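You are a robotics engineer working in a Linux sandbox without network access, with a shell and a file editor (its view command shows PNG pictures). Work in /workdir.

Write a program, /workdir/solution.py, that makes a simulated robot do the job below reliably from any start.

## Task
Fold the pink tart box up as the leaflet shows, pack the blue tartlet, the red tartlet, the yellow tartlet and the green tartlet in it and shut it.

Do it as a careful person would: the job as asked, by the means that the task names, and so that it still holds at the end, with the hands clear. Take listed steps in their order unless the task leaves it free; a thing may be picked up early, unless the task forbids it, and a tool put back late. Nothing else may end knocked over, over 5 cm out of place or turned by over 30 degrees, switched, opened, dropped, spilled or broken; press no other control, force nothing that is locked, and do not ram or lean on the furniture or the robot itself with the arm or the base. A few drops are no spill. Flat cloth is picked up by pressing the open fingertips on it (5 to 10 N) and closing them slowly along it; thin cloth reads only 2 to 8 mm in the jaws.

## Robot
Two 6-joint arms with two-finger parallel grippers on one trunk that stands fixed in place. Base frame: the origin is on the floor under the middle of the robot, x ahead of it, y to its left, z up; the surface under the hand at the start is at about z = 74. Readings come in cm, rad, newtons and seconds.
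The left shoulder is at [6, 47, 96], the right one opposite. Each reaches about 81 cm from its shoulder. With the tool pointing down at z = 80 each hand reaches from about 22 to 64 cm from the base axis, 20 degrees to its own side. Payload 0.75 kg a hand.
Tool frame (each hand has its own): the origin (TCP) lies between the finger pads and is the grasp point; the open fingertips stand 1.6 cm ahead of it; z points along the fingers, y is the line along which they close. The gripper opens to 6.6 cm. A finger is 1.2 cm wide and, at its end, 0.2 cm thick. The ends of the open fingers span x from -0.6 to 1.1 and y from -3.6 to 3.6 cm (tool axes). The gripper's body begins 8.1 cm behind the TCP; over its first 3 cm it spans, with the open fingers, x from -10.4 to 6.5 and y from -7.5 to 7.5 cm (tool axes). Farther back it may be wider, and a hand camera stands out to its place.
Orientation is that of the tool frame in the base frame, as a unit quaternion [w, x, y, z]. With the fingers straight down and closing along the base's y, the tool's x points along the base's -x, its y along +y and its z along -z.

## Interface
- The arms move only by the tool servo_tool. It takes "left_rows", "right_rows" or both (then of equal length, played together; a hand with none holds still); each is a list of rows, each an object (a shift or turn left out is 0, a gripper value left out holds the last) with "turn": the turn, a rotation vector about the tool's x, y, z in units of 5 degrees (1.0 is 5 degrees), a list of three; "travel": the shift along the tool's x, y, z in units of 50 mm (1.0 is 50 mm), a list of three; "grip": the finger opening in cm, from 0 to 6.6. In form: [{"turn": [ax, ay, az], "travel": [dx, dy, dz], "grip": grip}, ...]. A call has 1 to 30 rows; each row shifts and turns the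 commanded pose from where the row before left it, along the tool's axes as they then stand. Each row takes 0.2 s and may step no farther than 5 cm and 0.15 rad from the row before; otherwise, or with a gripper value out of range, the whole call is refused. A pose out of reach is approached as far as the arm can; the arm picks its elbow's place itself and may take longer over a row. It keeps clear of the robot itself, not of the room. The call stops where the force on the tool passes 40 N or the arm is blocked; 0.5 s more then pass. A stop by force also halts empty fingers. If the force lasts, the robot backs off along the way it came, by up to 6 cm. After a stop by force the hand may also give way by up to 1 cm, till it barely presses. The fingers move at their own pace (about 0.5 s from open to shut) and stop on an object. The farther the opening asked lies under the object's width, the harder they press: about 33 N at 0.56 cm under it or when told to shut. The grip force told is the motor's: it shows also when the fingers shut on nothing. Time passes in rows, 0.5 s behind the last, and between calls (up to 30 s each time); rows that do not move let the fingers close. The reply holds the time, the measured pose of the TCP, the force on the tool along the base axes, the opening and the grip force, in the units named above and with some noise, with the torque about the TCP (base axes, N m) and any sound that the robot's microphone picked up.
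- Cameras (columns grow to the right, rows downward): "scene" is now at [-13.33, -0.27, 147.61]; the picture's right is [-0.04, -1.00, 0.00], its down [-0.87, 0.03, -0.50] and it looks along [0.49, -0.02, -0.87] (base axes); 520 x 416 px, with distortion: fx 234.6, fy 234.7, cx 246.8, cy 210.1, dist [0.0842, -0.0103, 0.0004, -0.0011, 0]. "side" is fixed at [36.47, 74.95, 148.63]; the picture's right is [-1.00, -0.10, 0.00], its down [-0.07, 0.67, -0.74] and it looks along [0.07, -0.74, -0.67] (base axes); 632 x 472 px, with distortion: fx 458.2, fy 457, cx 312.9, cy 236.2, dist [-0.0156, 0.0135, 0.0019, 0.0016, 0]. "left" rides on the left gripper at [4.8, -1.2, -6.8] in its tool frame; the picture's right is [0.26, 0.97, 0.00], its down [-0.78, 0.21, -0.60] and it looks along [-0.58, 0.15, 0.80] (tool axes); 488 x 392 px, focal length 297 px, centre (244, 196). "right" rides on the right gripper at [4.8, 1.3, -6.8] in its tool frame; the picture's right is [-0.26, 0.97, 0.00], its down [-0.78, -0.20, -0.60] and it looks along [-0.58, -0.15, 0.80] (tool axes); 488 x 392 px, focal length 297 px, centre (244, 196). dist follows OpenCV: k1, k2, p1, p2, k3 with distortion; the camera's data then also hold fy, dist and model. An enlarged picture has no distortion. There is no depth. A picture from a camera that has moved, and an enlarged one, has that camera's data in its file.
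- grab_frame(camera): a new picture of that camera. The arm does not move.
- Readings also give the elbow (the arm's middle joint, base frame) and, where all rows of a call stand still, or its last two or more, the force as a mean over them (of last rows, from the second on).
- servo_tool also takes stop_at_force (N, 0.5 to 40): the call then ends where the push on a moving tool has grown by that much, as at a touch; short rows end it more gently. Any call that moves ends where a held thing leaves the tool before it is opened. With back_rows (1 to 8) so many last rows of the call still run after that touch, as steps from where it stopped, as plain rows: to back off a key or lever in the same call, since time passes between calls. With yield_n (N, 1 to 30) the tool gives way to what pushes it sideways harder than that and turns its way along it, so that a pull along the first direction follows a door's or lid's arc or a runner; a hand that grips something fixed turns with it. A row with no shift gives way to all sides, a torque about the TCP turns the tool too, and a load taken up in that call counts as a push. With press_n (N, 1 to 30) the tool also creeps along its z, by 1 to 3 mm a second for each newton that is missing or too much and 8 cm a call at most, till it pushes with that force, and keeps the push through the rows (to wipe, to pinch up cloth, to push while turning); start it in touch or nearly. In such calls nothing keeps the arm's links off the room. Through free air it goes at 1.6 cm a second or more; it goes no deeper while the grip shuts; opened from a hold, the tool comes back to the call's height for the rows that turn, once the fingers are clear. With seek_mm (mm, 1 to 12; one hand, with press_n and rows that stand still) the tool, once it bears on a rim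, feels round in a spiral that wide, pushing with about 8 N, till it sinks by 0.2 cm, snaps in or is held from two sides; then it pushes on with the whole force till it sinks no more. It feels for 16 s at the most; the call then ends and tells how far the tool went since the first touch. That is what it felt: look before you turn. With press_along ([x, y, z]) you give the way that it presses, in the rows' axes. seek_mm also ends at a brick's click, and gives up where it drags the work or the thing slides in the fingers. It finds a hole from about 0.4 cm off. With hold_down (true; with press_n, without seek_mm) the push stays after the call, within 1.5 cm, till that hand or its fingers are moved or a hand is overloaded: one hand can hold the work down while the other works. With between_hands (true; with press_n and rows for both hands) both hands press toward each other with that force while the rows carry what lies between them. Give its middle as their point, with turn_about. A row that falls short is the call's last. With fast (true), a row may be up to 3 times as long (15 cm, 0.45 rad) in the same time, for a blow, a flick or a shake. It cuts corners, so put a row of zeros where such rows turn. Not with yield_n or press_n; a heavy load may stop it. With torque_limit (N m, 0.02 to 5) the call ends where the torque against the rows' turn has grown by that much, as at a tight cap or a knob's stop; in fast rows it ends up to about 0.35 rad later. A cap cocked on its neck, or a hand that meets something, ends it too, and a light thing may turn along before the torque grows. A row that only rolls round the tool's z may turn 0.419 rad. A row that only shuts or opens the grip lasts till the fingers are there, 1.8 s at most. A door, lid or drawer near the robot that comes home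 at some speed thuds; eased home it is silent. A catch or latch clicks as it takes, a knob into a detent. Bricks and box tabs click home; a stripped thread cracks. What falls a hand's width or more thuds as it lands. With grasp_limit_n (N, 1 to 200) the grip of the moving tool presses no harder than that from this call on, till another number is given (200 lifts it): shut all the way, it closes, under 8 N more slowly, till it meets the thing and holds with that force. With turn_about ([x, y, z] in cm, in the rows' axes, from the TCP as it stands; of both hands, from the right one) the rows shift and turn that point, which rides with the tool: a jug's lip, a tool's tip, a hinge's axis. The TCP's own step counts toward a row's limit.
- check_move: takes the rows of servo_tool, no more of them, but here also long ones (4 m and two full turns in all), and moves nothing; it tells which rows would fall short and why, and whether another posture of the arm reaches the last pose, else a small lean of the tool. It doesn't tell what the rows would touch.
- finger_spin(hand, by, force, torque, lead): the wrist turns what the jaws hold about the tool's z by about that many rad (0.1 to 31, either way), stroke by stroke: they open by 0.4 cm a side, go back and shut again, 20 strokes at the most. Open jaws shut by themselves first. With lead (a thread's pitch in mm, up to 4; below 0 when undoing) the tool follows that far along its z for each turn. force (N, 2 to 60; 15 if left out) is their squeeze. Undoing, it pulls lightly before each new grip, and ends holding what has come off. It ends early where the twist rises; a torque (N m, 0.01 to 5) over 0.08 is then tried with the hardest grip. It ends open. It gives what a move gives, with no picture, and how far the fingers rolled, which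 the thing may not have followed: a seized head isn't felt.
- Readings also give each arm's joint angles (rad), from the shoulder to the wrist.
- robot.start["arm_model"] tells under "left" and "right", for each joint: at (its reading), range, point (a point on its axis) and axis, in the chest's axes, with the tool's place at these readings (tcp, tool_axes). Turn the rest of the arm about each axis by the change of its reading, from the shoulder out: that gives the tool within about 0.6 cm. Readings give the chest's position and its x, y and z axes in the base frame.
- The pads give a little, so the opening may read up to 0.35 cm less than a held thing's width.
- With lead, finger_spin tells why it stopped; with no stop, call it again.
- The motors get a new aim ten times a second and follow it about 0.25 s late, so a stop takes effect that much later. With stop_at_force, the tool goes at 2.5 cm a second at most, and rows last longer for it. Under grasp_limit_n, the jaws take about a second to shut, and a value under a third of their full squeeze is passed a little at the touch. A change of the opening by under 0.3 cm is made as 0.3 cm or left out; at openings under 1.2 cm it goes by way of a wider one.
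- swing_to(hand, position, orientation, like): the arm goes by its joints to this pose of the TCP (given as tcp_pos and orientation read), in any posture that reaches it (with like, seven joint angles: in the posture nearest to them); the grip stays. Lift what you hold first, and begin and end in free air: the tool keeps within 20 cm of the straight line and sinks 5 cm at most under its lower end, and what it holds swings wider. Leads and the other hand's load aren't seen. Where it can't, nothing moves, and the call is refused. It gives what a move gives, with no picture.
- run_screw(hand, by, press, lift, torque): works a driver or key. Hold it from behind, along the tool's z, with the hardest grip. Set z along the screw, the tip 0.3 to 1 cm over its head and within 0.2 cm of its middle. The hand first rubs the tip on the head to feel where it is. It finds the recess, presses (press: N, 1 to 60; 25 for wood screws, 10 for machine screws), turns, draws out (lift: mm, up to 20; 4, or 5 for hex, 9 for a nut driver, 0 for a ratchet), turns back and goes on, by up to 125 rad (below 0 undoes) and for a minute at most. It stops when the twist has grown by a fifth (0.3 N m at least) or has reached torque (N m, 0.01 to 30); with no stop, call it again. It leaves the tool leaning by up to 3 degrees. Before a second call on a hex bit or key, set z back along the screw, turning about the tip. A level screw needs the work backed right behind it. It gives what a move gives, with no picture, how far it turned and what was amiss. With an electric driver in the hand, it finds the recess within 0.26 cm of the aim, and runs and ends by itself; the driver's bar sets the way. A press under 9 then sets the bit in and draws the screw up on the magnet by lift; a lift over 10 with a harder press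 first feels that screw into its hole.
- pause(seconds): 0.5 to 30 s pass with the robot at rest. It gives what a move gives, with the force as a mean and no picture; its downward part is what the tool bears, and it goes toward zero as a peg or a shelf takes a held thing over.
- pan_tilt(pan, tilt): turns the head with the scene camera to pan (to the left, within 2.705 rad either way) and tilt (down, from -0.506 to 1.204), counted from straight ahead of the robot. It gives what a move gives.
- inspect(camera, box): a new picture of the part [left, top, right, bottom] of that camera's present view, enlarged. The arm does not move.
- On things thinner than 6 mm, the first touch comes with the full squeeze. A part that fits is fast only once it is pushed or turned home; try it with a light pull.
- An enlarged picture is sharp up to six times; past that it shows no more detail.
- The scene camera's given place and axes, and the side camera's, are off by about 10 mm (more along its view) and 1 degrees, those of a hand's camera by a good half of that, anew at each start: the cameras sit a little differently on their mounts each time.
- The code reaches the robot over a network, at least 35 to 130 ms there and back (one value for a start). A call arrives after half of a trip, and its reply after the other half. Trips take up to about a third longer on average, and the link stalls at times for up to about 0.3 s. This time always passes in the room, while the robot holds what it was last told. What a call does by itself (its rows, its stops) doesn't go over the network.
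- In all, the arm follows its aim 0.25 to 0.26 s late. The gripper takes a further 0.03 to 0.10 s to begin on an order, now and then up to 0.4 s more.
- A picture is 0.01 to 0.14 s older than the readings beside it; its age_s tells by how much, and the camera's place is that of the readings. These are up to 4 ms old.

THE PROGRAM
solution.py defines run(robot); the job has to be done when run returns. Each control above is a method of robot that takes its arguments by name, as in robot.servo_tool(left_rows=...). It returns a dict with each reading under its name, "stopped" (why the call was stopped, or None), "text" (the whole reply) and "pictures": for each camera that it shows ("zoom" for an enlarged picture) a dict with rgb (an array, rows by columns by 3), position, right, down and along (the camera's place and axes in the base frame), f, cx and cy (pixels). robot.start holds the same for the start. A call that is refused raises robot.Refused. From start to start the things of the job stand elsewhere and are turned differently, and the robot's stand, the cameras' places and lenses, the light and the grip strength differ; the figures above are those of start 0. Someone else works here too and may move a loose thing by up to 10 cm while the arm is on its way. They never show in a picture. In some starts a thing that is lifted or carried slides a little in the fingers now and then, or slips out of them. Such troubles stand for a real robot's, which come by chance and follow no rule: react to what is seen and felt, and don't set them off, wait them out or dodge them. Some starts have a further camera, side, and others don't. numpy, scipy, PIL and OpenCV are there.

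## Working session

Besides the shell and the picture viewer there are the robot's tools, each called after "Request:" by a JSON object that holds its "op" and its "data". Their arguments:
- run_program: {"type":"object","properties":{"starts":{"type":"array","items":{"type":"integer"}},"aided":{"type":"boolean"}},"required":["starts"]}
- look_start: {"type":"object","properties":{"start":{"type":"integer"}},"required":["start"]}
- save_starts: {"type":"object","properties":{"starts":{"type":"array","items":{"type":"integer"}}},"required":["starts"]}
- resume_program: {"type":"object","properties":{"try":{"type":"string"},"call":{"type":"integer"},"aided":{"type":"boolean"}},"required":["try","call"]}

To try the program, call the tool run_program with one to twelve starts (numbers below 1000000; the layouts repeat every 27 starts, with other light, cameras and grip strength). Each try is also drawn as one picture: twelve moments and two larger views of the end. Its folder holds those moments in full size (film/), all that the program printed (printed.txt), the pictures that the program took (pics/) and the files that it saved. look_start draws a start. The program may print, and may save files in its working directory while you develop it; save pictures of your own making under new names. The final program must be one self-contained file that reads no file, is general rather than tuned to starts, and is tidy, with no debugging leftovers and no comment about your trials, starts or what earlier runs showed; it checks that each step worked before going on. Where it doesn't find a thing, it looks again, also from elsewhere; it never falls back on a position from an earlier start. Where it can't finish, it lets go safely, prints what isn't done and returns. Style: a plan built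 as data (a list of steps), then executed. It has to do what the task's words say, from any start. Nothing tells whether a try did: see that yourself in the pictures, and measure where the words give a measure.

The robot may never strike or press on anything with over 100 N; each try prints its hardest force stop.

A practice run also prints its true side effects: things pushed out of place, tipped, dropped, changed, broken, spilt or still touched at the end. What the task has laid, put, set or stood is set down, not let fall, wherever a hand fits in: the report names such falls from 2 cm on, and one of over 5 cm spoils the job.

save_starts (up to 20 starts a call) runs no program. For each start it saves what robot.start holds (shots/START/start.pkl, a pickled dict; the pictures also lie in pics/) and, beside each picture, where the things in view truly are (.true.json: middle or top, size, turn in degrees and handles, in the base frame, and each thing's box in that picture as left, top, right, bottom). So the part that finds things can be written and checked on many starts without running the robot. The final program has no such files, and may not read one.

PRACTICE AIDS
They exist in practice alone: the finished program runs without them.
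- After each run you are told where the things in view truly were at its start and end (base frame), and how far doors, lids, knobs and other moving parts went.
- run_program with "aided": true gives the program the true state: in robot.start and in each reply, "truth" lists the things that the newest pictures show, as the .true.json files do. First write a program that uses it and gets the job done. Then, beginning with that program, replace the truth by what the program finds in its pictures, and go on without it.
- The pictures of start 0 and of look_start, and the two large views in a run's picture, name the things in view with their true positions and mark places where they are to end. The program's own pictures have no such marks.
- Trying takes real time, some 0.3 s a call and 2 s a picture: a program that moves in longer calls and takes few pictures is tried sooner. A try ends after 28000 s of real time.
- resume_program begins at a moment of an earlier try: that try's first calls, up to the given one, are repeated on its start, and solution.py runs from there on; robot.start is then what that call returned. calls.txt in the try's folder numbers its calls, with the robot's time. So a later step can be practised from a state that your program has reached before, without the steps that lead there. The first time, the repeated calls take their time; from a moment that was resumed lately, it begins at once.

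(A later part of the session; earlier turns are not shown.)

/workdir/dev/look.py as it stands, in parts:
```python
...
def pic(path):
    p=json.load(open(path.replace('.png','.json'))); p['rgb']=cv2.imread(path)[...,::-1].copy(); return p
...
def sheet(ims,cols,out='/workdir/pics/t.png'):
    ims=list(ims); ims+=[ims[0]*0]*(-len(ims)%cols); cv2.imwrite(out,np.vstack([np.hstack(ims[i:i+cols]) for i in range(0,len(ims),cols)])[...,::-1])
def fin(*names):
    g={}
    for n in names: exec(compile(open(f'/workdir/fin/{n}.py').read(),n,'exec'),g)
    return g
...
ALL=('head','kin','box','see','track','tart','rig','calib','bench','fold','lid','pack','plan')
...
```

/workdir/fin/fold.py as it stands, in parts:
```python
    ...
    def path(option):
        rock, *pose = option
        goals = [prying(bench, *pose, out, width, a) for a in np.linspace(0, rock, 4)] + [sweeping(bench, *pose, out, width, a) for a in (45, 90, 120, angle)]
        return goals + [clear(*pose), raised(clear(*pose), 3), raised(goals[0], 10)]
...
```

```bash
cd /workdir; cat fin/fold.py fin/lid.py
```

```text
def leaning(end):
    """Stances with the wrist leant toward an end of the box, the fingers closing along x."""
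    return [(0, end * lean, end * roll) for roll in (90, -90) for lean in (12, 20, 5, 25, 0, 30)]


def prying(bench, how, hinge, out, width, angle, short=0.0, down=0.0, squeeze=0.0):
    """The hand astride a flat panel, rocked by an angle over its inner fingertip; the outer one is short of the edge by so much."""
    R, grip = rot(np.cross(out, UP) * np.radians(angle - 3)) @ stance(*how), min(width + 1.5, OPEN)
    goal = bench.goal(R, hinge + out * (width + short - grip) + UP * MID, grip, -out, -UP * down)
    goal.grip -= squeeze
    return goal


def pry(bench, hand, how, hinge, out, width, angle=31):
    """Lifts a flat panel's edge: slides one fingertip up to it, bears on the other behind the hinge, and rocks the hand with a growing pinch."""
    at, arm, far = partial(prying, bench, how, hinge, out, width), bench.arm[hand], out[0] > 0
    down = 15 if far else 10.5

    def rocked(a):
        """At a far edge the pinch makes the arm yield toward its own side, which the aim makes up for."""
        goal = at(a, -0.25, down, 3)
        goal.at = shifted(goal.at, -Y * SIDE[hand] * far * (0.35 + a / 60))
        return goal
    for hardest in (7.5, 10, 8.5):
        bench.hover(hand, at(0, 0.5))
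        bench.run(hand, [at(0, 0.5), at(0, 0.5, 3), at(0, -0.25, 3), at(0, -0.25, down)], rows=3)
        for pinch, angles in ((3.5, [0] * 6 + [*np.linspace(0.5, 4, 8)]), (5.5, np.linspace(5, 11, 5)), (hardest, np.linspace(13, angle, 10))):
            bench.run(hand, [rocked(a) for a in angles], grasp_limit_n=pinch)
        bench.rig.wait(5)
        held, eased = arm.width > width - 1.0, min(arm.width + 0.1, OPEN)
        bench.run(hand, [Goal(grip=eased, push=arm.push / 2), Goal(grip=eased, push=-UP), at(angle, 0.5, 1)], rows=3)
        bench.run(hand, [at(2, 0.5)], rows=3, grasp_limit_n=200)
        if held:
            return
        bench.rise(hand)
        bench.look()
    raise Failed("a panel's edge could not be lifted")


def sweeping(bench, how, hinge, out, width, angle, force=0.0):
    """The outer fingertip behind a panel that is raised by an angle."""
    along, normal = arc(out, angle), arc(out, angle + 90)
    if angle < 90:
        point = hinge + along * (width - min((90 - angle) / 45, 1)) - UP * 1.3 + out * MID
    else:
        point = hinge + along * (width - 1.3) - normal * MID
    point[2] = max(point[2], 0.25)
    return bench.goal(stance(*how), point, width + 0.7, out, normal * force * min(angle / 90, 1))


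def overbend(bench, name, rest):
    """The angle at which a panel has to be held for it to come to rest at another."""
    now = bench.box.angle[name]
    bench.overbent[name] = min(bench.overbent[name] + (rest - now) / 0.66 if name in bench.overbent and now > 45 else rest / 0.66 + 18, 172)
    return bench.overbent[name]


def crease(bench, name, role, stances, places, rest, force):
    """Pries a flat panel up, takes it round its hinge, and holds it overbent till the crease has set."""
    hand, panel, now = getattr(bench, role), PANELS[name], bench.box.angle[name]
    out, width, angle = panel.out, panel.width, overbend(bench, name, rest)

    def clear(how, hinge):
        return bench.goal(stance(*how), hinge + arc(out, min(rest, 90)) * (width - 0.5) + out * 1.5, width + 0.7, out)

    def path(option):
        rock, *pose = option
        goals = [prying(bench, *pose, out, width, a) for a in np.linspace(0, rock, 4)] + [sweeping(bench, *pose, out, width, a) for a in (45, 90, 120, angle)]
        return goals + [clear(*pose), raised(clear(*pose), 3), raised(goals[0], 10)]
    hinges = [panel.root + np.abs(np.cross(out, UP)) * along for along in places]
    rock, how, hinge = bench.choose(hand, path, [(rock, how, hinge) for rock in (32, 27) for hinge in hinges for how in stances], 0.5)
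    at = partial(sweeping, bench, how, hinge, out, width, force=force)
    if now < 25:
        pry(bench, hand, how, hinge, out, width, rock)
        bench.expect({name: 13})
        bench.look()
        bench.run(hand, [at(15)], 0.5)
    else:
        bench.hover(hand, at(max(now - 30, 8)), 0.0, settle=False)
    bench.run(hand, [at(a) for a in np.r_[np.arange(max(21, now - 25), 90, 7.0), np.linspace(90, angle, 9)]])
    bench.insist(hand, at(angle), arc(out, angle + 90))
    bench.expect({name: rest})
    bench.run(hand, [at(a, force=0) for a in np.linspace(angle, rest + 10, 5)] + [clear(how, hinge)])
    bench.rise(hand)


def tuck(bench, way, end, rest):
    """Turns an ear in with the outer finger, then pinches it against its side till the crease has set."""
    hand, name, e, outward = getattr(bench, end), f"{way} {end} ear", ENDS[end], WAYS[way] * X
    root, now, angle = outward * 8.16 + [0, e * 7.82, 1.8], bench.box.angle[name], min(overbend(bench, name, rest), 160)

    def along(a):
        return e * Y * np.cos(np.radians(a)) - outward * np.sin(np.radians(a))

    def turn(how, a, gap=0.0):
        point = root + along(a) * 4.3 - along(a + 90) * (MID + gap)
        return bench.goal(stance(*how), point, min(OPEN, 3.0 - min(a, 0) / 12), outward, along(a + 90) * max(a, 0) / 90, -e * Y)

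    def pinch(how, a, gap=0.0):
        point = root + along(a) * 4.3 - along(a + 90) * (MID + gap)
        return bench.goal(stance(*how), point, min(OPEN, (root - point) @ outward + MID + max(135 - a, 0) / 25), -outward, corner=-e * Y)
    how = bench.choose(hand, lambda how: [turn(how, -45, 1.6), turn(how, 95), pinch(how, 28, 1.2), pinch(how, 90), pinch(how, angle)],
                       [(0, e * lean, e * 90) for lean in (24, 20)])
    turn, pinch = partial(turn, how), partial(pinch, how)
    if now < 45:
        bench.hover(hand, turn(-45, 1.6), 0.0, settle=False)
        bench.run(hand, [turn(-30, 1.0), turn(-15, 0.4)] + [turn(a) for a in range(0, 101, 10)], 0.9)
        bench.rig.wait(3)
        bench.run(hand, [turn(80), turn(60), turn(40), turn(35, 0.5)])
        bench.rise(hand, height=9.5)
    bench.hover(hand, pinch(28, 1.2), 0.0, 9.5 if now < 45 else 12.0)
    bench.run(hand, [pinch(a) for a in np.linspace(45, angle, 15)])
    bench.rig.wait(9)
    bench.expect({name: rest})
    bench.run(hand, [pinch(a) for a in np.linspace(angle, 90, 5)] + [pinch(85, 1.0)])
    bench.rise(hand)


def inner_wall(wall, bend, reach):
    """A point of the inner wall, with the front wall raised by one angle and the inner wall bent from it by another."""
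    top = wall + np.interp(bend, [0, 110, 180], [0, 18, 75])
    return np.array([0, -8.16, MID]) + arc(-Y, wall) * 5.7 + arc(-Y, top) * 0.67 + arc(-Y, wall + bend) * reach


def raise_front(bench):
    """Takes the inner wall by its faces, stands the front wall up by it, and holds it till the crease has set."""
    hand, panel = bench.front, PANELS["inner wall"]
    how = bench.choose(hand, lambda how: [prying(bench, how, panel.root, -Y, panel.width, a) for a in (0, 16, 31)], [(x, 0, 0) for x in (0, -10, 10)])

    def lift(wall, bend, lap, grip):
        point = inner_wall(wall, bend, panel.width - min((90 - wall - bend) / 45, 1)) - UP * lap - Y * MID
        point[2] = max(point[2], 0.25)
        return bench.goal(stance(*how), point, grip, -Y)

    def carry(wall, bend, grip, force):
        return bench.goal(stance(how[0], wall + bend - 90, how[2]), inner_wall(wall, bend, 2.9), grip, push=Y * force)
    if bench.box.angle["front wall"] + bench.box.angle["inner wall"] < 25:
        pry(bench, hand, how, panel.root, -Y, panel.width)
    else:
        bench.hover(hand, lift(0, 5, 1.3, OPEN), 0.0, settle=False)
    bench.run(hand, [lift(0, 15, 1.3, 6.0)], 0.5)
    bench.run(hand, through(lift, (0, 15, 1.3, 6.0), (0, 35, 1.3, 5.0), (3, 60, 1.6, 3.5), (10, 80, 2.4, 1.6), n=5), 0.6)
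    bench.run(hand, [carry(10, 80, 0, 1)], rows=4)
    bench.run(hand, through(carry, (10, 80, 0, 1), (50, 42, 0, 2), (86, 10, 0, 2), n=7))
    bench.rig.wait(8)
    bench.expect({"front wall": 49, "inner wall": 28})
    bench.run(hand, through(carry, (86, 10, 0, 2), (55, 22, 0, 0), (55, 22, 3, 0)))
    bench.run(hand, [Goal(bench.arm[hand].goal() @ frame(p=[0, 0, -4.5]))])
    bench.rise(hand, height=16.0)


def roll_over(bench):
    """Curls the inner wall over the ears with one finger while the other backs the front wall, and pinches it."""
    hand, x, now = bench.front, 3.5, bench.box.angle

    def at(wall, bend, lean, slack):
        normal = arc(-Y, wall + bend + 90)
        point = inner_wall(wall, bend, 3.7) - normal * (MID + 0.2 * (wall + bend < 150)) + X * x
        grip = min(OPEN, max(point[1] + 8.16 + MID, 0.95) / np.cos(np.radians(lean)) + slack)
        return bench.goal(stance(0, -lean, 0), point, grip, Y, normal * min(bend, 100, 200 - bend) / 40)

    def backing(wall):
        return bench.goal(stance(0, -50, 0), [x, -8.16, MID] + arc(-Y, wall) * 4.5 - arc(-Y, wall + 90) * MID, OPEN, -Y, Y * wall / 45)
    if now["wall top"] + now["inner wall"] < 55:
        keys = [(28, 10, 35, 4), (51, 12, 35, 4), (72, 28, 35, 4), (86, 48, 35, 3), (90, 85, 32, 0.8), (90, 125, 24, 0.6)]
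        path, above = [at(*keys[0])] + through(at, *keys[:4]) + through(at, *keys[3:], n=6), UP * 6 - Y
    else:
        keys = [(90, 80, 35, 0.1), (90, 125, 24, 0.2)]
        path, above = through(backing, [now["front wall"] - 8], [88], n=8) + [at(*keys[0])] + through(at, *keys, n=7), UP * 4 - Y * 5
    bench.choose(hand, lambda _: path[::3], [None])
    bench.hover(hand, Goal(shifted(path[0].at, bench.B[:3, :3] @ above), path[0].grip), 0.0, 15.0, settle=False)
    bench.run(hand, [Goal(path[0].at)])
    bench.run(hand, path[1:], 0.8)
    bench.expect({"front wall": 90, "wall top": 59, "inner wall": 121})
    bench.park(bench.back)
    bench.run(hand, through(at, keys[-1], (90, 150, 8, 0.6), (90, 165, 0, 0.3)), rows=2)
    bench.run(hand, [bench.goal(stance(), [x, -7.82, 2.3], 0, push=-UP * 5)], rows=10)


def pressing(bench, how, y, up=0.0):
    """The shut fingers' ends on the wall top, their lower corner at y."""
    return bench.goal(stance(*how), [-5.5, y, 6.1 + up])


def press_top(bench, how, y):
    """Presses on the wall top while the pinch is eased, till the tabs click. Gives the side to which the fingers slid off, if they did."""
    hand, pincher = bench.back, bench.front
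    bench.run(hand, [pressing(bench, how, y, 1.0)])
    bench.rig.settle(hand)
    bench.plant(hand, pressing(bench, how, y), 8)
    bench.run(pincher, [Goal(grip=0)], rows=3, grasp_limit_n=6)
    for reading, grip in ((20, 0), (25, 0), (30, 0), (32, 0), (32, 0.95), (33, 0.95), (33, 1.25), (33, 0)):
        tip = apply(inv(bench.B) @ bench.arm[hand].pose(), [0, 0, TIP])
        if "click" in bench.rig.heard:
            break
        if tip[2] < 5.4:
            return np.sign(tip[1] + 7.8)
        bench.bear(hand, reading)
        bench.run(pincher, [Goal(grip=grip)])
        bench.rig.wait(4)
    return 0


def lock_front(bench):
    """Rolls the inner wall over, and presses its top down till the tabs are heard to click into their slots."""
    hand, pincher, bench.rig.heard = bench.back, bench.front, ""
    roll_over(bench)
    bench.look()
    y = (apply(inv(bench.B) @ bench.arm[pincher].pose(), [0, 0, TIP])[1] - 7.75) / 2 + 0.35

    def away(how):
        return Goal(shifted(pressing(bench, how, y, 5).at, bench.B[:3, :3] @ [-3, 3, 0]), 0)
    how = bench.choose(hand, lambda how: [pressing(bench, how, y), pressing(bench, how, y, 1.5), away(how)], [(-30, 15, -90), (-30, 20, -90), (-35, 20, -90)])
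    bench.travel(hand, away(how))
    for _ in range(3):
        slid = press_top(bench, how, y)
        if not slid:
            break
        bench.run(hand, [Goal(), raised(Goal(bench.arm[hand].pose()), 3.5)], rows=3)
        y -= 0.35 * slid
    bench.locked = "click" in bench.rig.heard
    if bench.locked:
        bench.expect({"wall top": 86, "inner wall": 94})
    bench.run(pincher, [Goal(grip=2.6 if bench.locked else OPEN)] * 3)
    bench.run(hand, [Goal(), pressing(bench, how, y, 1.5)], rows=3)
    bench.run(hand, [away(how)], 3.0)
    bench.run(pincher, [Goal(shifted(bench.arm[pincher].pose(), UP * 7))], grasp_limit_n=200)
    bench.park(hand)
    bench.park(pincher)
def cover(wall, lid, along=15.3, flap=0.0, reach=0.0):
    """A point of the lid or its flap, with the back wall, the lid and the flap each raised by their angle."""
    return np.array([0, 8.16, MID]) + arc(Y, wall) * 5.7 + arc(Y, wall + lid) * along + arc(Y, wall + lid + flap) * reach


def behind_lid(bench, wall, lid, along, lean, force, roll):
    """The shut fingers against the outer face of the lid."""
    normal = arc(Y, wall + lid + 90)
    return bench.goal(stance(0, lean, roll), cover(wall, lid, along) - normal * MID, push=normal * force, corner=normal)


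def astride(bench, lid, force, backing=0.0, gap=0.0):
    """One fingertip on the lid and the other behind the back wall's top."""
    normal = arc(Y, 180 + lid)
    upper = cover(90, lid, 5.3) - normal * MID
    way = np.array([0, 8.16 + MID + gap, 4.8]) - upper
    return bench.goal(stance(0, np.degrees(np.arctan2(-way[2], way[1])), 0), upper, np.linalg.norm(way), -Y, normal * force - Y * backing, np.zeros(3))


def steady(bench):
    """Lays the open fingers across the front wall's top and bears down on it."""
    R = stance(0, -56, 90)

    def at():
        return bench.goal(R, np.array([0, -7.45, 6.0]) + unit(R @ [-0.324, 0, 1]), 5.0)
    bench.hover(bench.front, at(), 3.0, settle=False)
    bench.look()
    bench.run(bench.front, [raised(at(), 1.0)])
    bench.rig.settle(bench.front)
    bench.plant(bench.front, at(), 13)
    bench.look()


def lift_lid(bench):
    """Lifts the lid by a wing till the creases have set enough for a finger to get under it."""
    hand = bench.back

    def at(how, wall, lid, grip=0.0, height=3.0):
        point = cover(wall, lid, 8.5) + arc(Y, wall + lid + 90) * height + X * 7.5 * how[0]
        return bench.goal(stance(0, 10 - (wall + lid) * 0.6, how[1]), point, grip, corner=np.zeros(3))
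    how = bench.choose(hand, lambda how: [at(how, 0, 0, 3), at(how, 46, 28)], [(s, roll) for s in (-1, 1) for roll in (90, -90)])
    at, now = partial(at, how), (bench.box.angle["back wall"], bench.box.angle["lid"])
    bench.hover(hand, at(*now, 3), 0.0, 16.0)
    bench.run(hand, [at(*now)], rows=7, grasp_limit_n=8)
    bench.run(hand, through(at, now, (46, 28), n=24))
    bench.rig.wait(8)
    bench.expect({"back wall": 22, "lid": 10})
    bench.run(hand, through(at, (46, 28), (17, 7), n=12) + [at(17, 7, 3)] * 3)
    bench.run(hand, [at(17, 7, 3, 9)], grasp_limit_n=200)
    bench.rise(hand, height=21.0)


def stand_lid(bench):
    """Gets a finger behind the lid, stands the back wall up, and lays the lid over till the wings are in."""
    hand, at, over = bench.back, partial(behind_lid, bench), partial(astride, bench)
    wall, lid = bench.box.angle["back wall"], max(bench.box.angle["lid"], 28)
    if wall < 40:
        rising = [(7, 3, 12.6, 56, 0, -90), (25, 12, 12.6, 56, 0.3, -90), (84, 26, 12.6, 50, 0.8, -90)]
        turning = [rising[-1], (90, 27, 9, 48, 1.0, -45), (91, 28, 6, 46, 1.5, 0)]
    else:
        rising = [(wall - 25, lid - 10, 6, 46, 0, 0), (91, lid, 6, 46, 1.5, 0)]
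        turning = rising[-1:] * 2
    away = Goal(shifted(at(*rising[0]).at, bench.B[:3, 1] * 8), 0)
    bench.choose(hand, lambda _: [away, over(54, 2)] + [at(*key) for key in rising + turning], [None])
    bench.hover(hand, away, 0.0, 21.0, settle=False)
    bench.run(hand, [at(*rising[0])])
    bench.expect({"back wall": 90, "lid": 55})
    bench.run(hand, through(at, *rising, n=16), 1.0)
    bench.rig.wait(6)
    bench.run(hand, through(at, *turning, n=14), 1.0)
    bench.run(hand, [over(lid, 1.8, 0, 1.8)], rows=6)
    bench.run(hand, through(over, (lid, 1.8, 0, 1.8), (54, 2.2, 0, 0.1), n=12))
    bench.rig.wait(4)


def lay_lid(bench):
    """Bends the flap in with one hand while the other backs the box and lays the lid down."""
    hand, guide, over, rest = bench.back, bench.front, partial(astride, bench), bench.box.angle["flap"]

    def flap(lid, angle, gap=0.0, force=0.0):
        normal = arc(Y, 180 + lid + angle)
        return bench.goal(stance(0, -56, 90), cover(90, lid, 15.3, angle, 3.2) - normal * (MID + gap), 5.0, corner=Y, push=normal * force)

    def both(lid, angle, force):
        return {hand: over(lid - 2, 2 + max(lid - 60, 0) / 8, force), guide: flap(lid, angle, 0, force)}
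    T, outward = bench.arm[guide].goal(), -bench.B[:3, 1]
    bench.run(guide, [Goal(), Goal(shifted(T, UP * 1.5)), Goal(shifted(T, UP * 2.5 + outward * 6)), flap(57, rest - 25, 3.0), flap(57, rest, 1.2)], 1.5, rows=2)
    bench.rig.run(through(both, (57, rest, 0), (60, 108, 2.5), n=14), 1.0)
    bench.rig.run(through(both, (60, 108, 2.5), (75, 108, 2.5), n=12), 1.0)
    bench.rig.run([{hand: over(79, 5), guide: flap(75, 100, 0.3)}, {guide: Goal(shifted(flap(75, 100).at, UP * 1.5 + outward * 5))}], 1.0, rows=4)
    bench.expect({"lid": 91, "flap": 88})
    bench.run(hand, through(over, (79, 5, 0, 0), (91, 9, 0, 0.3), n=10))
    bench.rig.wait(10)
    bench.run(hand, [over(90, 0, 0, 0.7)], rows=4)
    bench.park(*SIDE)
    bench.rig.wait(6)


def shut_lid(bench):
    bench.park(*SIDE)
    bench.look()
    steady(bench)
    if bench.box.angle["back wall"] + bench.box.angle["lid"] < 20:
        lift_lid(bench)
        bench.look(("back wall", "lid"))
        if bench.box.angle["back wall"] + bench.box.angle["lid"] < 14:
            raise Failed("the lid slipped from the fingers")
    stand_lid(bench)
    bench.look(("flap",))
    lay_lid(bench)
```

```bash
cd /workdir; ls runs/055_start7 | head -60; tail -15 runs/055_start7/log.txt; sed -n 535,560p runs/055_start7/calls.txt | cut -c1-160; cat dev/look.py; cat dev/t.sh; cat dev/logs.sh; ls dev
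```

```text
calls.txt
film
film.png
log.txt
pics
printed.txt
s00.npy
s00.pkl
s01.npy
s01.pkl
s02.npy
s02.pkl
s03.npy
s03.pkl
s04.npy
s04.pkl
s05.npy
s05.pkl
s06.npy
s06.pkl
s07.npy
s07.pkl
s08.npy
s08.pkl
s09.npy
s09.pkl
s10.npy
s10.pkl
s11.npy
s11.pkl
s12.npy
s12.pkl
s13.npy
s13.pkl
s14.npy
s14.pkl
s15.npy
s15.pkl
s16.npy
s16.pkl
s17.npy
s17.pkl
solution.py
trace.txt
11 #272 t562  up the front wall  frw=49(48) 39.5,3.7,177 
   #332 servo_tool ['heard: click, click']
12 #307 t641  and lock its tabs  frw=91(90) wt=86(89) iw=94(90) bw=0(-0) 39.6,4.4,177 
13 #344 t748 rease the far wing  fw=99(99) 40.7,1.8,171 
14 #397 t903 ease the near wing  nw=98(97) 40.0,2.0,179 
15 #466 t959 crease the flap  flap=60(58) 39.9,2.2,179 
   plan blue [34.   32.75] 1.18 left 10 40 -70 [36.29 -1.42] 1s
16 #494 t1009 k the blue tartlet  39.5,2.8,179 
   plan red [48.25 30.75] 1.16 left 10 0 10 [42.48 -1.55] 1s
   #538 servo_tool ['stopped in row 1 (left hand): the held thing left the tool; the commanded pose is now the measured one']
   FAILED the red tartlet has slipped from the fingers @ carry_tartlet:1537<pack:1583<actio
   FAILED the red tartlet is not to be seen @ find_tartlets:1396<w_find:1793<is_
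   FAILED the red tartlet is not to be seen @ find_tartlets:1396<w_find:1793<is_
   FAILED the red tartlet is not to be seen @ find_tartlets:1396<w_find:1793<is_
17 #526 t1130 ck the red tartlet  39.5,2.8,179 the red tartlet is not to be seen
535 1020.0 s servo_tool
536 1023.1 s servo_tool
537 1025.5 s servo_tool
538 1026.8 s servo_tool
539 1030.4 s servo_tool
540 1032.2 s servo_tool
541 1033.4 s servo_tool
542 1036.6 s servo_tool
543 1036.7 s inspect
544 1037.0 s inspect
545 1039.1 s servo_tool
546 1039.2 s grab_frame
547 1040.9 s servo_tool
548 1042.6 s servo_tool
549 1042.7 s grab_frame
550 1044.3 s servo_tool
551 1047.4 s servo_tool
552 1047.5 s grab_frame
553 1050.5 s servo_tool
554 1053.6 s servo_tool
555 1053.7 s grab_frame
556 1056.7 s servo_tool
557 1059.1 s servo_tool
558 1059.2 s grab_frame
559 1061.4 s servo_tool
560 1063.7 s servo_tool
"""helpers for offline picture work"""
import json,glob,pickle,sys,os,numpy as np,cv2
np.set_printoptions(precision=2,suppress=True,linewidth=200)
def load(*names):
    g={}
    for n in names: exec(open(f'/workdir/dev/{n}.py').read(),g)
    return g
def pic(path):
    p=json.load(open(path.replace('.png','.json'))); p['rgb']=cv2.imread(path)[...,::-1].copy(); return p
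def start(n):
    st=pickle.load(open(f'/workdir/shots/{n}/start.pkl','rb')); th={}
    for p in glob.glob(f'/workdir/shots/{n}/pics/*.true.json'):
        for t in json.load(open(p))['things']: th[t['name']]=t
    return st,th
STARTS=sorted(int(s.split('/')[-1]) for s in glob.glob('/workdir/shots/*'))
def sheet(ims,cols,out='/workdir/pics/t.png'):
    ims=list(ims); ims+=[ims[0]*0]*(-len(ims)%cols); cv2.imwrite(out,np.vstack([np.hstack(ims[i:i+cols]) for i in range(0,len(ims),cols)])[...,::-1])
def fin(*names):
    g={}
    for n in names: exec(compile(open(f'/workdir/fin/{n}.py').read(),n,'exec'),g)
    return g
def overlay(g,p,box,k=1.5):
    m=g['match_edges'](p,box,3); e=g['edge_errors'](p,box,m); im=cv2.resize(p['rgb'],None,fx=k,fy=k,interpolation=cv2.INTER_CUBIC)
    for uv,n,f,x in zip(m[2],m[3],m[4],e): cv2.circle(im,tuple(np.round((uv+n*x+.5)*k*8-4).astype(int).tolist()),9,(0,255,0) if f and abs(x)<1.2 else (0,80,255),-1,cv2.LINE_AA,3)
    return im
def undist(g,p):
    p=dict(p)
    if 'dist' in p:
        K=np.array([[p['f'],0,p['cx']],[0,p.get('fy',p['f']),p['cy']],[0,0,1]]); N=K.copy(); N[1,1]=p['f']; p['rgb']=cv2.undistort(p['rgb'],K,np.array(p.pop('dist')),None,N)
    p['frame']=g['camera_frame'](p); return p
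ALL=('head','kin','box','see','track','tart','rig','calib','bench','fold','lid','pack','plan')
def snapshot(g,path):
    return type('U',(pickle.Unpickler,),dict(persistent_load=lambda s,i:None if i=='robot' else g[i]))(open(path,'rb')).load()[3]
def zoom(g,b,run,n):
    calls=[int(l.split()[0]) for l in open(f'/workdir/runs/{run}/calls.txt') if 'inspect' in l]; files=sorted(glob.glob(f'/workdir/runs/{run}/pics/*_zoom.png'),key=lambda f:int(f.split('/')[-1].split('_')[0]))
    i=calls.index(n)-len(calls); p=pic(files[i])
    if p['f']<520: p=pic(files[i-1])
    pass; p['told']=g['camera_frame'](p); p['frame']=b.rig.eye(p); return p
def truth_at(g,run,n):
    """true angles (from the trace) and the estimated place at a look"""
    import re
    short={{'lid':'lid','flap':'flap','front wall':'frw'}.get(k) or ''.join(w[0] for w in k.split()):k for k in g['HINGES']}; ang=dict.fromkeys(g['HINGES'],0.); place=None
    for l in open(f'/workdir/runs/{run}/trace.txt'):
        m=re.match(r'#(\d+) ',l)
        if not m: continue
        if int(m[1])>n: break
        if ' look ' in l:
            place=np.array(l.split()[2].split(','),float)*(1,1,np.pi/180)
            for k,v in re.findall(r'(\w+)=-?\d+\((-?\d+)\)',l): ang[short[k]]=float(v)
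        elif '|' in l:
            for k,v in re.findall(r'(\w+)=(-?\d+)(?= |$)',l.split('|')[1]):
                if k in short: ang[short[k]]=float(v)
    return place,ang
t () 
{ 
    awk -v a=$2 -v b=$3 '{if(match($0,/^ *#[0-9]+/)){n=substr($1,2)+0} if(n>=a&&n<=b)print}' runs/$1/trace.txt | sed -E 's/<[a-z_<>:0-9]* +/ /' | cut -c1-${4:-170}
}
#!/bin/bash
# logs.sh NNN : the logs of one run
for d in runs/$1_*; do echo "== $d"; cat $d/log.txt | cut -c1-${2:-260}; done
blank.py
build.sh
calib.py
dbg.py
dry.py
e1.py
e10.py
e2.py
e3.py
e3b.py
e4.py
e5.py
e6.py
e7.py
e8.py
e9.py
fit0.py
ids.py
kin.py
last.sh
logs.sh
look.py
mk.sh
mkids.py
moves.py
old_shut.txt
peek.py
prystat.py
raw.py
resume
rig.py
sheet.py
sim.py
slackfit.py
stub.py
t.sh
t_pry.py
t_sync.py
tart.py
trace.py
```

```bash
cd /workdir; cat fin/box.py fin/track.py
```

```text
CARD = 0.28
MID = CARD / 2
WING = [(7.7, 14.5), (8.7, 14.65), (9.9, 15.5), (11.3, 17.3), (12.55, 19.7), (12.55, 26.55), (7.7, 28.45)]
EAR = [(8.35, 7.82), (13.7, 7.82), (13.7, 11.7), (12.7, 13.7), (8.35, 13.7)]
HALF = ([(0, -19.87), (2.8, -19.87), (2.9, -20.19), (6.0, -20.19), (6.15, -19.87), (7.7, -19.87), (7.7, -13.86), (8.16, -13.86),
         (8.35, -13.7), (12.7, -13.7), (13.7, -11.7), (13.7, -7.82), (13.87, -7.82), (13.87, 7.82), (13.7, 7.82), (13.7, 11.7),
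         (12.7, 13.7), (8.35, 13.7), (8.16, 13.86), (7.7, 13.86)] + WING + [(7.7, 29.16), (7.2, 29.16), (6.1, 33.95), (0, 33.95)])
OUTLINE = np.array(HALF + [(-x, y) for x, y in HALF[-2:0:-1]])
WAYS = {"far": 1, "near": -1}
ENDS = {"front": -1, "back": 1}


def along_outline(polygon, step=0.5):
    """Points along an anticlockwise polygon, and the outward normals there."""
    points, normals = [], []
    for a, b in zip(polygon, np.roll(polygon, -1, 0)):
        length = np.linalg.norm(b - a)
        if length >= 0.8:
            n = int(length / step)
            points += list(a + ((np.arange(n) + 0.5) / n)[:, None] * (b - a))
            normals += [np.array([b[1] - a[1], a[0] - b[0]]) / length] * n
    return tuple(np.c_[v, np.zeros(len(v))] for v in (points, normals))


def band(half, y0, y1):
    return [(-half, y0), (half, y0), (half, y1), (-half, y1)]


class Panel:
    """A piece of the flat blank, hinged to its parent on a line through root, from which it extends along out."""

    def __init__(self, parent, root, out, corners):
        corners = np.array(corners, float)
        if cv2.contourArea(corners.astype("f4"), True) < 0:
            corners = corners[::-1]
        self.parent, self.root, self.out = parent, np.array([*root, MID]), out
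        self.corners = np.c_[corners, np.full(len(corners), MID)]
        self.width = ((self.corners - self.root) @ out).max()
        self.rim, self.rim_out = along_outline(corners, 0.6)
        normals = np.cross(np.roll(self.corners, -1, 0) - self.corners, UP)
        self.normals = np.r_[[UP, -UP], normals].astype("f4")
        self.levels = np.r_[CARD, 0, (normals * self.corners).sum(1)].astype("f4")


PANELS = {"base": Panel(None, (0, 0), Y, band(8.16, -8.16, 8.16)),
          "front wall": Panel("base", (0, -8.16), -Y, band(8.16, -13.86, -8.16)),
          "wall top": Panel("front wall", (0, -13.86), -Y, band(7.7, -14.53, -13.86)),
          "inner wall": Panel("wall top", (0, -14.53), -Y, band(7.7, -19.87, -14.53)),
          "back wall": Panel("base", (0, 8.16), Y, band(8.16, 8.16, 13.86)),
          "lid": Panel("back wall", (0, 13.86), Y, band(7.7, 13.86, 29.16)),
          "flap": Panel("lid", (0, 29.16), Y, [(-7.2, 29.16), (7.2, 29.16), (6.1, 33.95), (-6.1, 33.95)]),
          **{f"{way} side": Panel("base", (s * 8.16, 0), s * X, np.array(band(2.855, -7.82, 7.82)) + (s * 11.015, 0)) for way, s in WAYS.items()},
          **{f"{way} {end} ear": Panel(f"{way} side", (0, e * 7.82), e * Y, np.array(EAR) * (s, e)) for way, s in WAYS.items() for end, e in ENDS.items()},
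          **{f"{way} wing": Panel("lid", (s * 7.7, 0), s * X, np.array(WING) * (s, 1)) for way, s in WAYS.items()}}
HINGES = list(PANELS)[1:]


def printed_faces(name):
    """Which faces of a panel are pink: the two large ones and the folds, but not the cut edges."""
    panel = PANELS[name]
    middles = (panel.corners + np.roll(panel.corners, -1, 0)) / 2
    hinged = [other for other in map(PANELS.get, HINGES) if other is panel or other.parent == name]
    return np.r_[True, True, np.any([np.abs((middles - other.root) @ other.out) < 0.01 for other in hinged], 0)]


PRINTED = {name: printed_faces(name) for name in PANELS}


class Box:
    """The box's place and its hinges' angles in degrees. Its y runs to the lid and its x away from the robot."""

    def __init__(self, x, y, yaw, angle=None):
        self.place = np.array([x, y, yaw], float)
        self.angle = dict(angle or dict.fromkeys(HINGES, 0.0))
        self.frame = frame(rz(yaw) @ np.diag([np.sign(np.cos(yaw)), 1, 1]), [x, y, TABLE])

    def bent(self, angles):
        return Box(*self.place, {**self.angle, **angles})

    def frames(self):
        frames = {"base": self.frame}
        for name in HINGES:
            panel = PANELS[name]
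            R = rot(np.array([panel.out[1], -panel.out[0], 0]) * np.radians(self.angle[name]))
            frames[name] = frames[panel.parent] @ frame(R, panel.root - R @ panel.root)
        return frames

    def lowest(self):
        return min(apply(T, PANELS[name].corners)[:, 2].min() for name, T in self.frames().items())

    def cast(self, eye, rays):
        """For each ray the number of the panel that it meets first (-1 for none), and whether on a printed face."""
        depth, hit, face = np.full(len(rays), np.inf), np.full(len(rays), -1), np.zeros(len(rays), bool)
        for i, (name, T) in enumerate(self.frames().items()):
            panel = PANELS[name]
            slope = (panel.normals @ T[:3, :3].T @ rays.T).astype("f4") + 1e-9
            t = (panel.levels - panel.normals @ apply(inv(T), eye)).astype("f4")[:, None] / slope
            enter = np.where(slope < 0, t, -np.inf)
            first = enter.max(0)
            nearer = (first < np.where(slope > 0, t, np.inf).min(0)) & (first < depth)
            depth[nearer], hit[nearer], face[nearer] = first[nearer], i, PRINTED[name][enter[:, nearer].argmax(0)]
        return hit, face
def card_map(picture):
    """How much each pixel looks like the card's pink face, from 0 to 1; not a number on the robot and on tartlets."""
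    if "card" not in picture:
        tint = tints(picture)
        pink = tint @ PINK / (PINK @ PINK)
        light = cv2.medianBlur(lightness(picture), 5)
        other = (light < 0.6) & (pink < 0.5) | (pink > 2.4) | (np.abs(tint @ [PINK[1], -PINK[0]]) / (PINK @ PINK) > 0.55)
        other = cv2.dilate(cv2.erode(other.astype("u1"), np.ones((5, 5))), np.ones((9, 9)))
        picture["card"] = np.where(other, np.nan, np.clip(pink, 0, 1)).astype("f4")
    return picture["card"]


def match_edges(picture, box, radius):
    """Edge points in view as (panel's number, point), where they are seen, their normals, and whether they were found."""
    view, eye = inv(picture["frame"]), picture["frame"][:3, 3]
    owner, local, world, tangent = [], [], [], []
    for i, (name, T) in enumerate(box.frames().items()):
        panel = PANELS[name]
        rim = panel.rim + UP * CARD * (apply(inv(T), eye)[2] > MID)
        owner += [i] * len(rim)
        local += list(rim)
        world += list(apply(T, rim))
        tangent += list(np.cross(UP, panel.rim_out) @ T[:3, :3].T)
    owner, local, world = np.array(owner), np.array(local), np.array(world)
    uv = project(picture, view, world)[0]
    normal = (project(picture, view, world + 0.01 * np.array(tangent))[0] - uv)[:, ::-1] * (1, -1)
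    normal /= np.linalg.norm(normal, axis=1)[:, None] + 1e-12

    def across(half, keep):
        return uv[keep, None] + np.arange(-half, half + 0.1, 0.5)[:, None] * normal[keep, None]
    pixels = across(6, slice(None))
    rays = np.dstack([(pixels - (picture["cx"], picture["cy"])) / picture["f"], np.ones(pixels.shape[:2])]) @ picture["frame"][:3, :3].T
    hit, face = (v.reshape(pixels.shape[:2]) for v in box.cast(eye, rays.reshape(-1, 3)))
    model = gaussian_filter1d(face.astype("f4"), 2.6, axis=1)[:, 4:-4]
    keep = (hit[:, 9:-9] == owner[:, None]).any(1) & (np.ptp(model[:, 4:-4], axis=1) > 0.3)
    pixels, model = across(4 + radius, keep), model[keep]
    seen = sliding_window_view(map_coordinates(card_map(picture), [pixels[..., 1], pixels[..., 0]], order=1, cval=np.nan), 17, axis=1)
    shifts = np.arange(-radius, radius + 0.1, 0.5)
    cost = (seen - model[:, None]).var(2) / model.var(1)[:, None] + 2 * (seen - model[:, None]).mean(2) ** 2
    clear = ~np.isnan(cost[:, 2 * radius])
    cost = np.nan_to_num(cost, nan=9.0)
    weight = np.exp(-(cost - cost.min(1)[:, None]) / 0.05)
    best = (cost + 0.15 * (shifts / radius) ** 2).argmin(1)
    weight *= np.abs(np.arange(len(shifts)) - best[:, None]) < 3
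    shift = (weight * shifts).sum(1) / (weight.sum(1) + 1e-30)
    found = (cost[np.arange(len(best)), best] < 0.5) & (np.abs(shift) < radius - 0.3)
    return tuple(v[found | clear] for v in (owner[keep], local[keep], uv[keep] + shift[:, None] * normal[keep], normal[keep], found))


def edge_errors(picture, box, match):
    owner, local, seen, normal, _ = match
    T = np.array(list(box.frames().values()))[owner]
    world = np.einsum("nij,nj->ni", T[:, :3, :3], local) + T[:, :3, 3]
    return ((project(picture, inv(picture["frame"]), world)[0] - seen) * normal).sum(1)


def fit_box(picture, box, doubts, loose=1.0, radii=(12, 6, 3)):
    """Fits the place and the hinges in doubts. Gives the box, and for each panel how much of its edges agrees and how much not."""
    spread = np.r_[loose, loose, loose / 12, list(doubts.values())]

    def changed(x):
        x = x * spread
        return Box(*(box.place + x[:3]), {**box.angle, **{name: box.angle[name] + a for name, a in zip(doubts, x[3:])}})
    x = np.zeros(len(spread))
    for radius in radii:
        match = match_edges(picture, changed(x), radius)
        found = [v[match[4]] for v in match]
        for _ in range(3):
            errors = edge_errors(picture, changed(x), found)
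            J = np.array([edge_errors(picture, changed(x + 1e-4 * e), found) - errors for e in np.eye(len(x))]) / 1e-4
            weight = 1 / ((radius / 3) ** 2 + 2 * errors ** 2)
            x -= np.linalg.solve(J * weight @ J.T + np.eye(len(x)), J * weight @ errors + x)
    good = match[4] & (np.abs(edge_errors(picture, changed(x), match)) < 1.2)
    share = 1 / np.clip(1 - cdist(match[2], match[2]) / 5, 0, 1).sum(1)
    return changed(x), np.array([np.bincount(match[0], share * which, len(PANELS)) for which in (good, ~good)])


def merit(votes):
    return votes[0].sum() - 0.7 * votes[1].sum()


def scan_hinges(picture, box, names):
    """The box with the angles of some hinges that fit best, wherever they stand. A side's ears may be bent back."""
    grid = range(-40, 131, 10) if len(names) == 1 else range(0, 121, 15)
    ears = tuple(name for name in HINGES if name.endswith("ear") and PANELS[name].parent in names)
    starts = [box] + [box.bent({**dict(zip(names, angles)), **dict.fromkeys(ears, back)})
                      for angles in product(grid, repeat=len(names)) for back in ((-5, -22, -40) if ears else [0])]
    fits = [fit_box(picture, start, dict.fromkeys(names + ears, 6), 0.02, (8, 3)) for start in starts if start is box or start.lowest() > TABLE - 0.7]
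    return max(fits, key=lambda fit: merit(fit[1]) - sum(abs(fit[0].angle[name] - box.angle[name]) for name in names) / 60)[0]


def search_box(picture, box, yaws):
    """The box laid where its silhouette covers the pink best, seen from above."""
    corner, step, eye = np.array([0.0, -90.0]), 0.5, picture["frame"][:3, 3]
    evidence = np.nan_to_num(top_view(picture, np.nan_to_num(np.sign(card_map(picture) - 0.55)), corner, (100, 180), TABLE, step))
    options = []
    for yaw in yaws:
        turned, shape = Box(*box.place[:2], yaw, box.angle), np.zeros((161, 161), "f4")
        for name, T in turned.frames().items():
            rays = apply(T, PANELS[name].corners) - eye
            flat = (eye + rays * (TABLE - eye[2]) / rays[:, 2:])[:, :2] - box.place[:2]
            cv2.fillConvexPoly(shape, np.round(flat[:, ::-1] / step + 80).astype("i4"), 1.0)
        score = cv2.filter2D(evidence, -1, 2 * shape - cv2.dilate(shape, np.ones((9, 9))), borderType=cv2.BORDER_CONSTANT)
        options.append((score.max(), *(corner + np.array(np.unravel_index(score.argmax(), score.shape)) * step), yaw))
    return Box(*max(options)[1:], box.angle)
```

```bash
cd /workdir; cat > /tmp/post.py <<'EOF'
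import sys; sys.path.insert(0,'dev')
from look import *
g=fin(*ALL); ims=[]
for run in ('055_start7','055_start2','055_start13'):
    fs=sorted(glob.glob(f'runs/{run}/pics/*_left.png')+glob.glob(f'runs/{run}/pics/*_right.png'),key=lambda f:int(f.split('/')[-1].split('_')[0]))[20:]
    for f in fs:
        p=pic(f); p['frame']=g['camera_frame'](p)
        sc={c:g['spot_tartlet'](p,g['glazed'](p,c)) for c in g['GLAZE']}
        eye=p['frame'][:3,3]; ax=p['frame'][:3,2]; hit=eye+ax*(76-eye[2])/ax[2]
        c=min(sc,key=lambda c:np.linalg.norm(sc[c][1]-hit)+99*(sc[c][0]<.3))
        if sc[c][0]<.3 or eye[2]<87: continue
        fit=g['fit_posture'](p,c,sc[c][1]); print(f,c,fit)
        m=np.dstack([g['crusty'](p),g['glazed'](p,c),g['crusty'](p)*0]).astype('u1')*255
        ims+=[cv2.resize(p['rgb'],None,fx=.5,fy=.5),cv2.resize(m,None,fx=.5,fy=.5)]
sheet(ims[:30],6)
EOF
python3 /tmp/post.py
```

```text
runs/055_start7/pics/144_left.png green (np.float64(-0.2435643521655382), array([ 29.49, -39.15,  76.2 ]), 35, 190)
runs/055_start7/pics/145_right.png red (np.float64(-0.27984514407978234), array([51.99, 29.09, 76.7 ]), 90, 170)
runs/055_start7/pics/147_left.png red (np.float64(-0.009751946726240916), array([51.02, 30.84, 74.9 ]), 0, 0)
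runs/055_start7/pics/148_right.png yellow (np.float64(0.7382512870888449), array([ 53.26, -36.58,  74.9 ]), 0, 0)
runs/055_start7/pics/605_right.png yellow (np.float64(0.7337317297910403), array([ 51.87, -35.81,  74.9 ]), 0, 0)
runs/055_start7/pics/626_right.png yellow (np.float64(0.7186136745150784), array([ 51.88, -35.77,  74.9 ]), 0, 0)
runs/055_start7/pics/648_right.png yellow (np.float64(0.6900641667669601), array([ 51.92, -35.79,  74.9 ]), 0, 0)
runs/055_start2/pics/149_left.png red (np.float64(0.09453592491486117), array([52.98, 45.07, 74.9 ]), 0, 0)
runs/055_start2/pics/152_left.png green (np.float64(-0.08381658095116035), array([ 50.51, -37.95,  74.9 ]), 0, 0)
runs/055_start2/pics/156_left.png blue (np.float64(-0.36225514755864635), array([37.31, 35.71, 76.7 ]), 90, 160)
runs/055_start2/pics/157_right.png green (np.float64(0.05762732775099785), array([ 50.36, -31.78,  74.9 ]), 0, 0)
runs/055_start13/pics/129_left.png blue (np.float64(0.5941120173084485), array([63.73, 30.55, 74.9 ]), 0, 0)
runs/055_start13/pics/130_right.png green (np.float64(0.6309649816351034), array([ 60.43, -28.04,  74.9 ]), 0, 0)
runs/055_start13/pics/587_right.png green (np.float64(0.6379624790756214), array([ 59.67, -26.97,  74.9 ]), 0, 0)
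```

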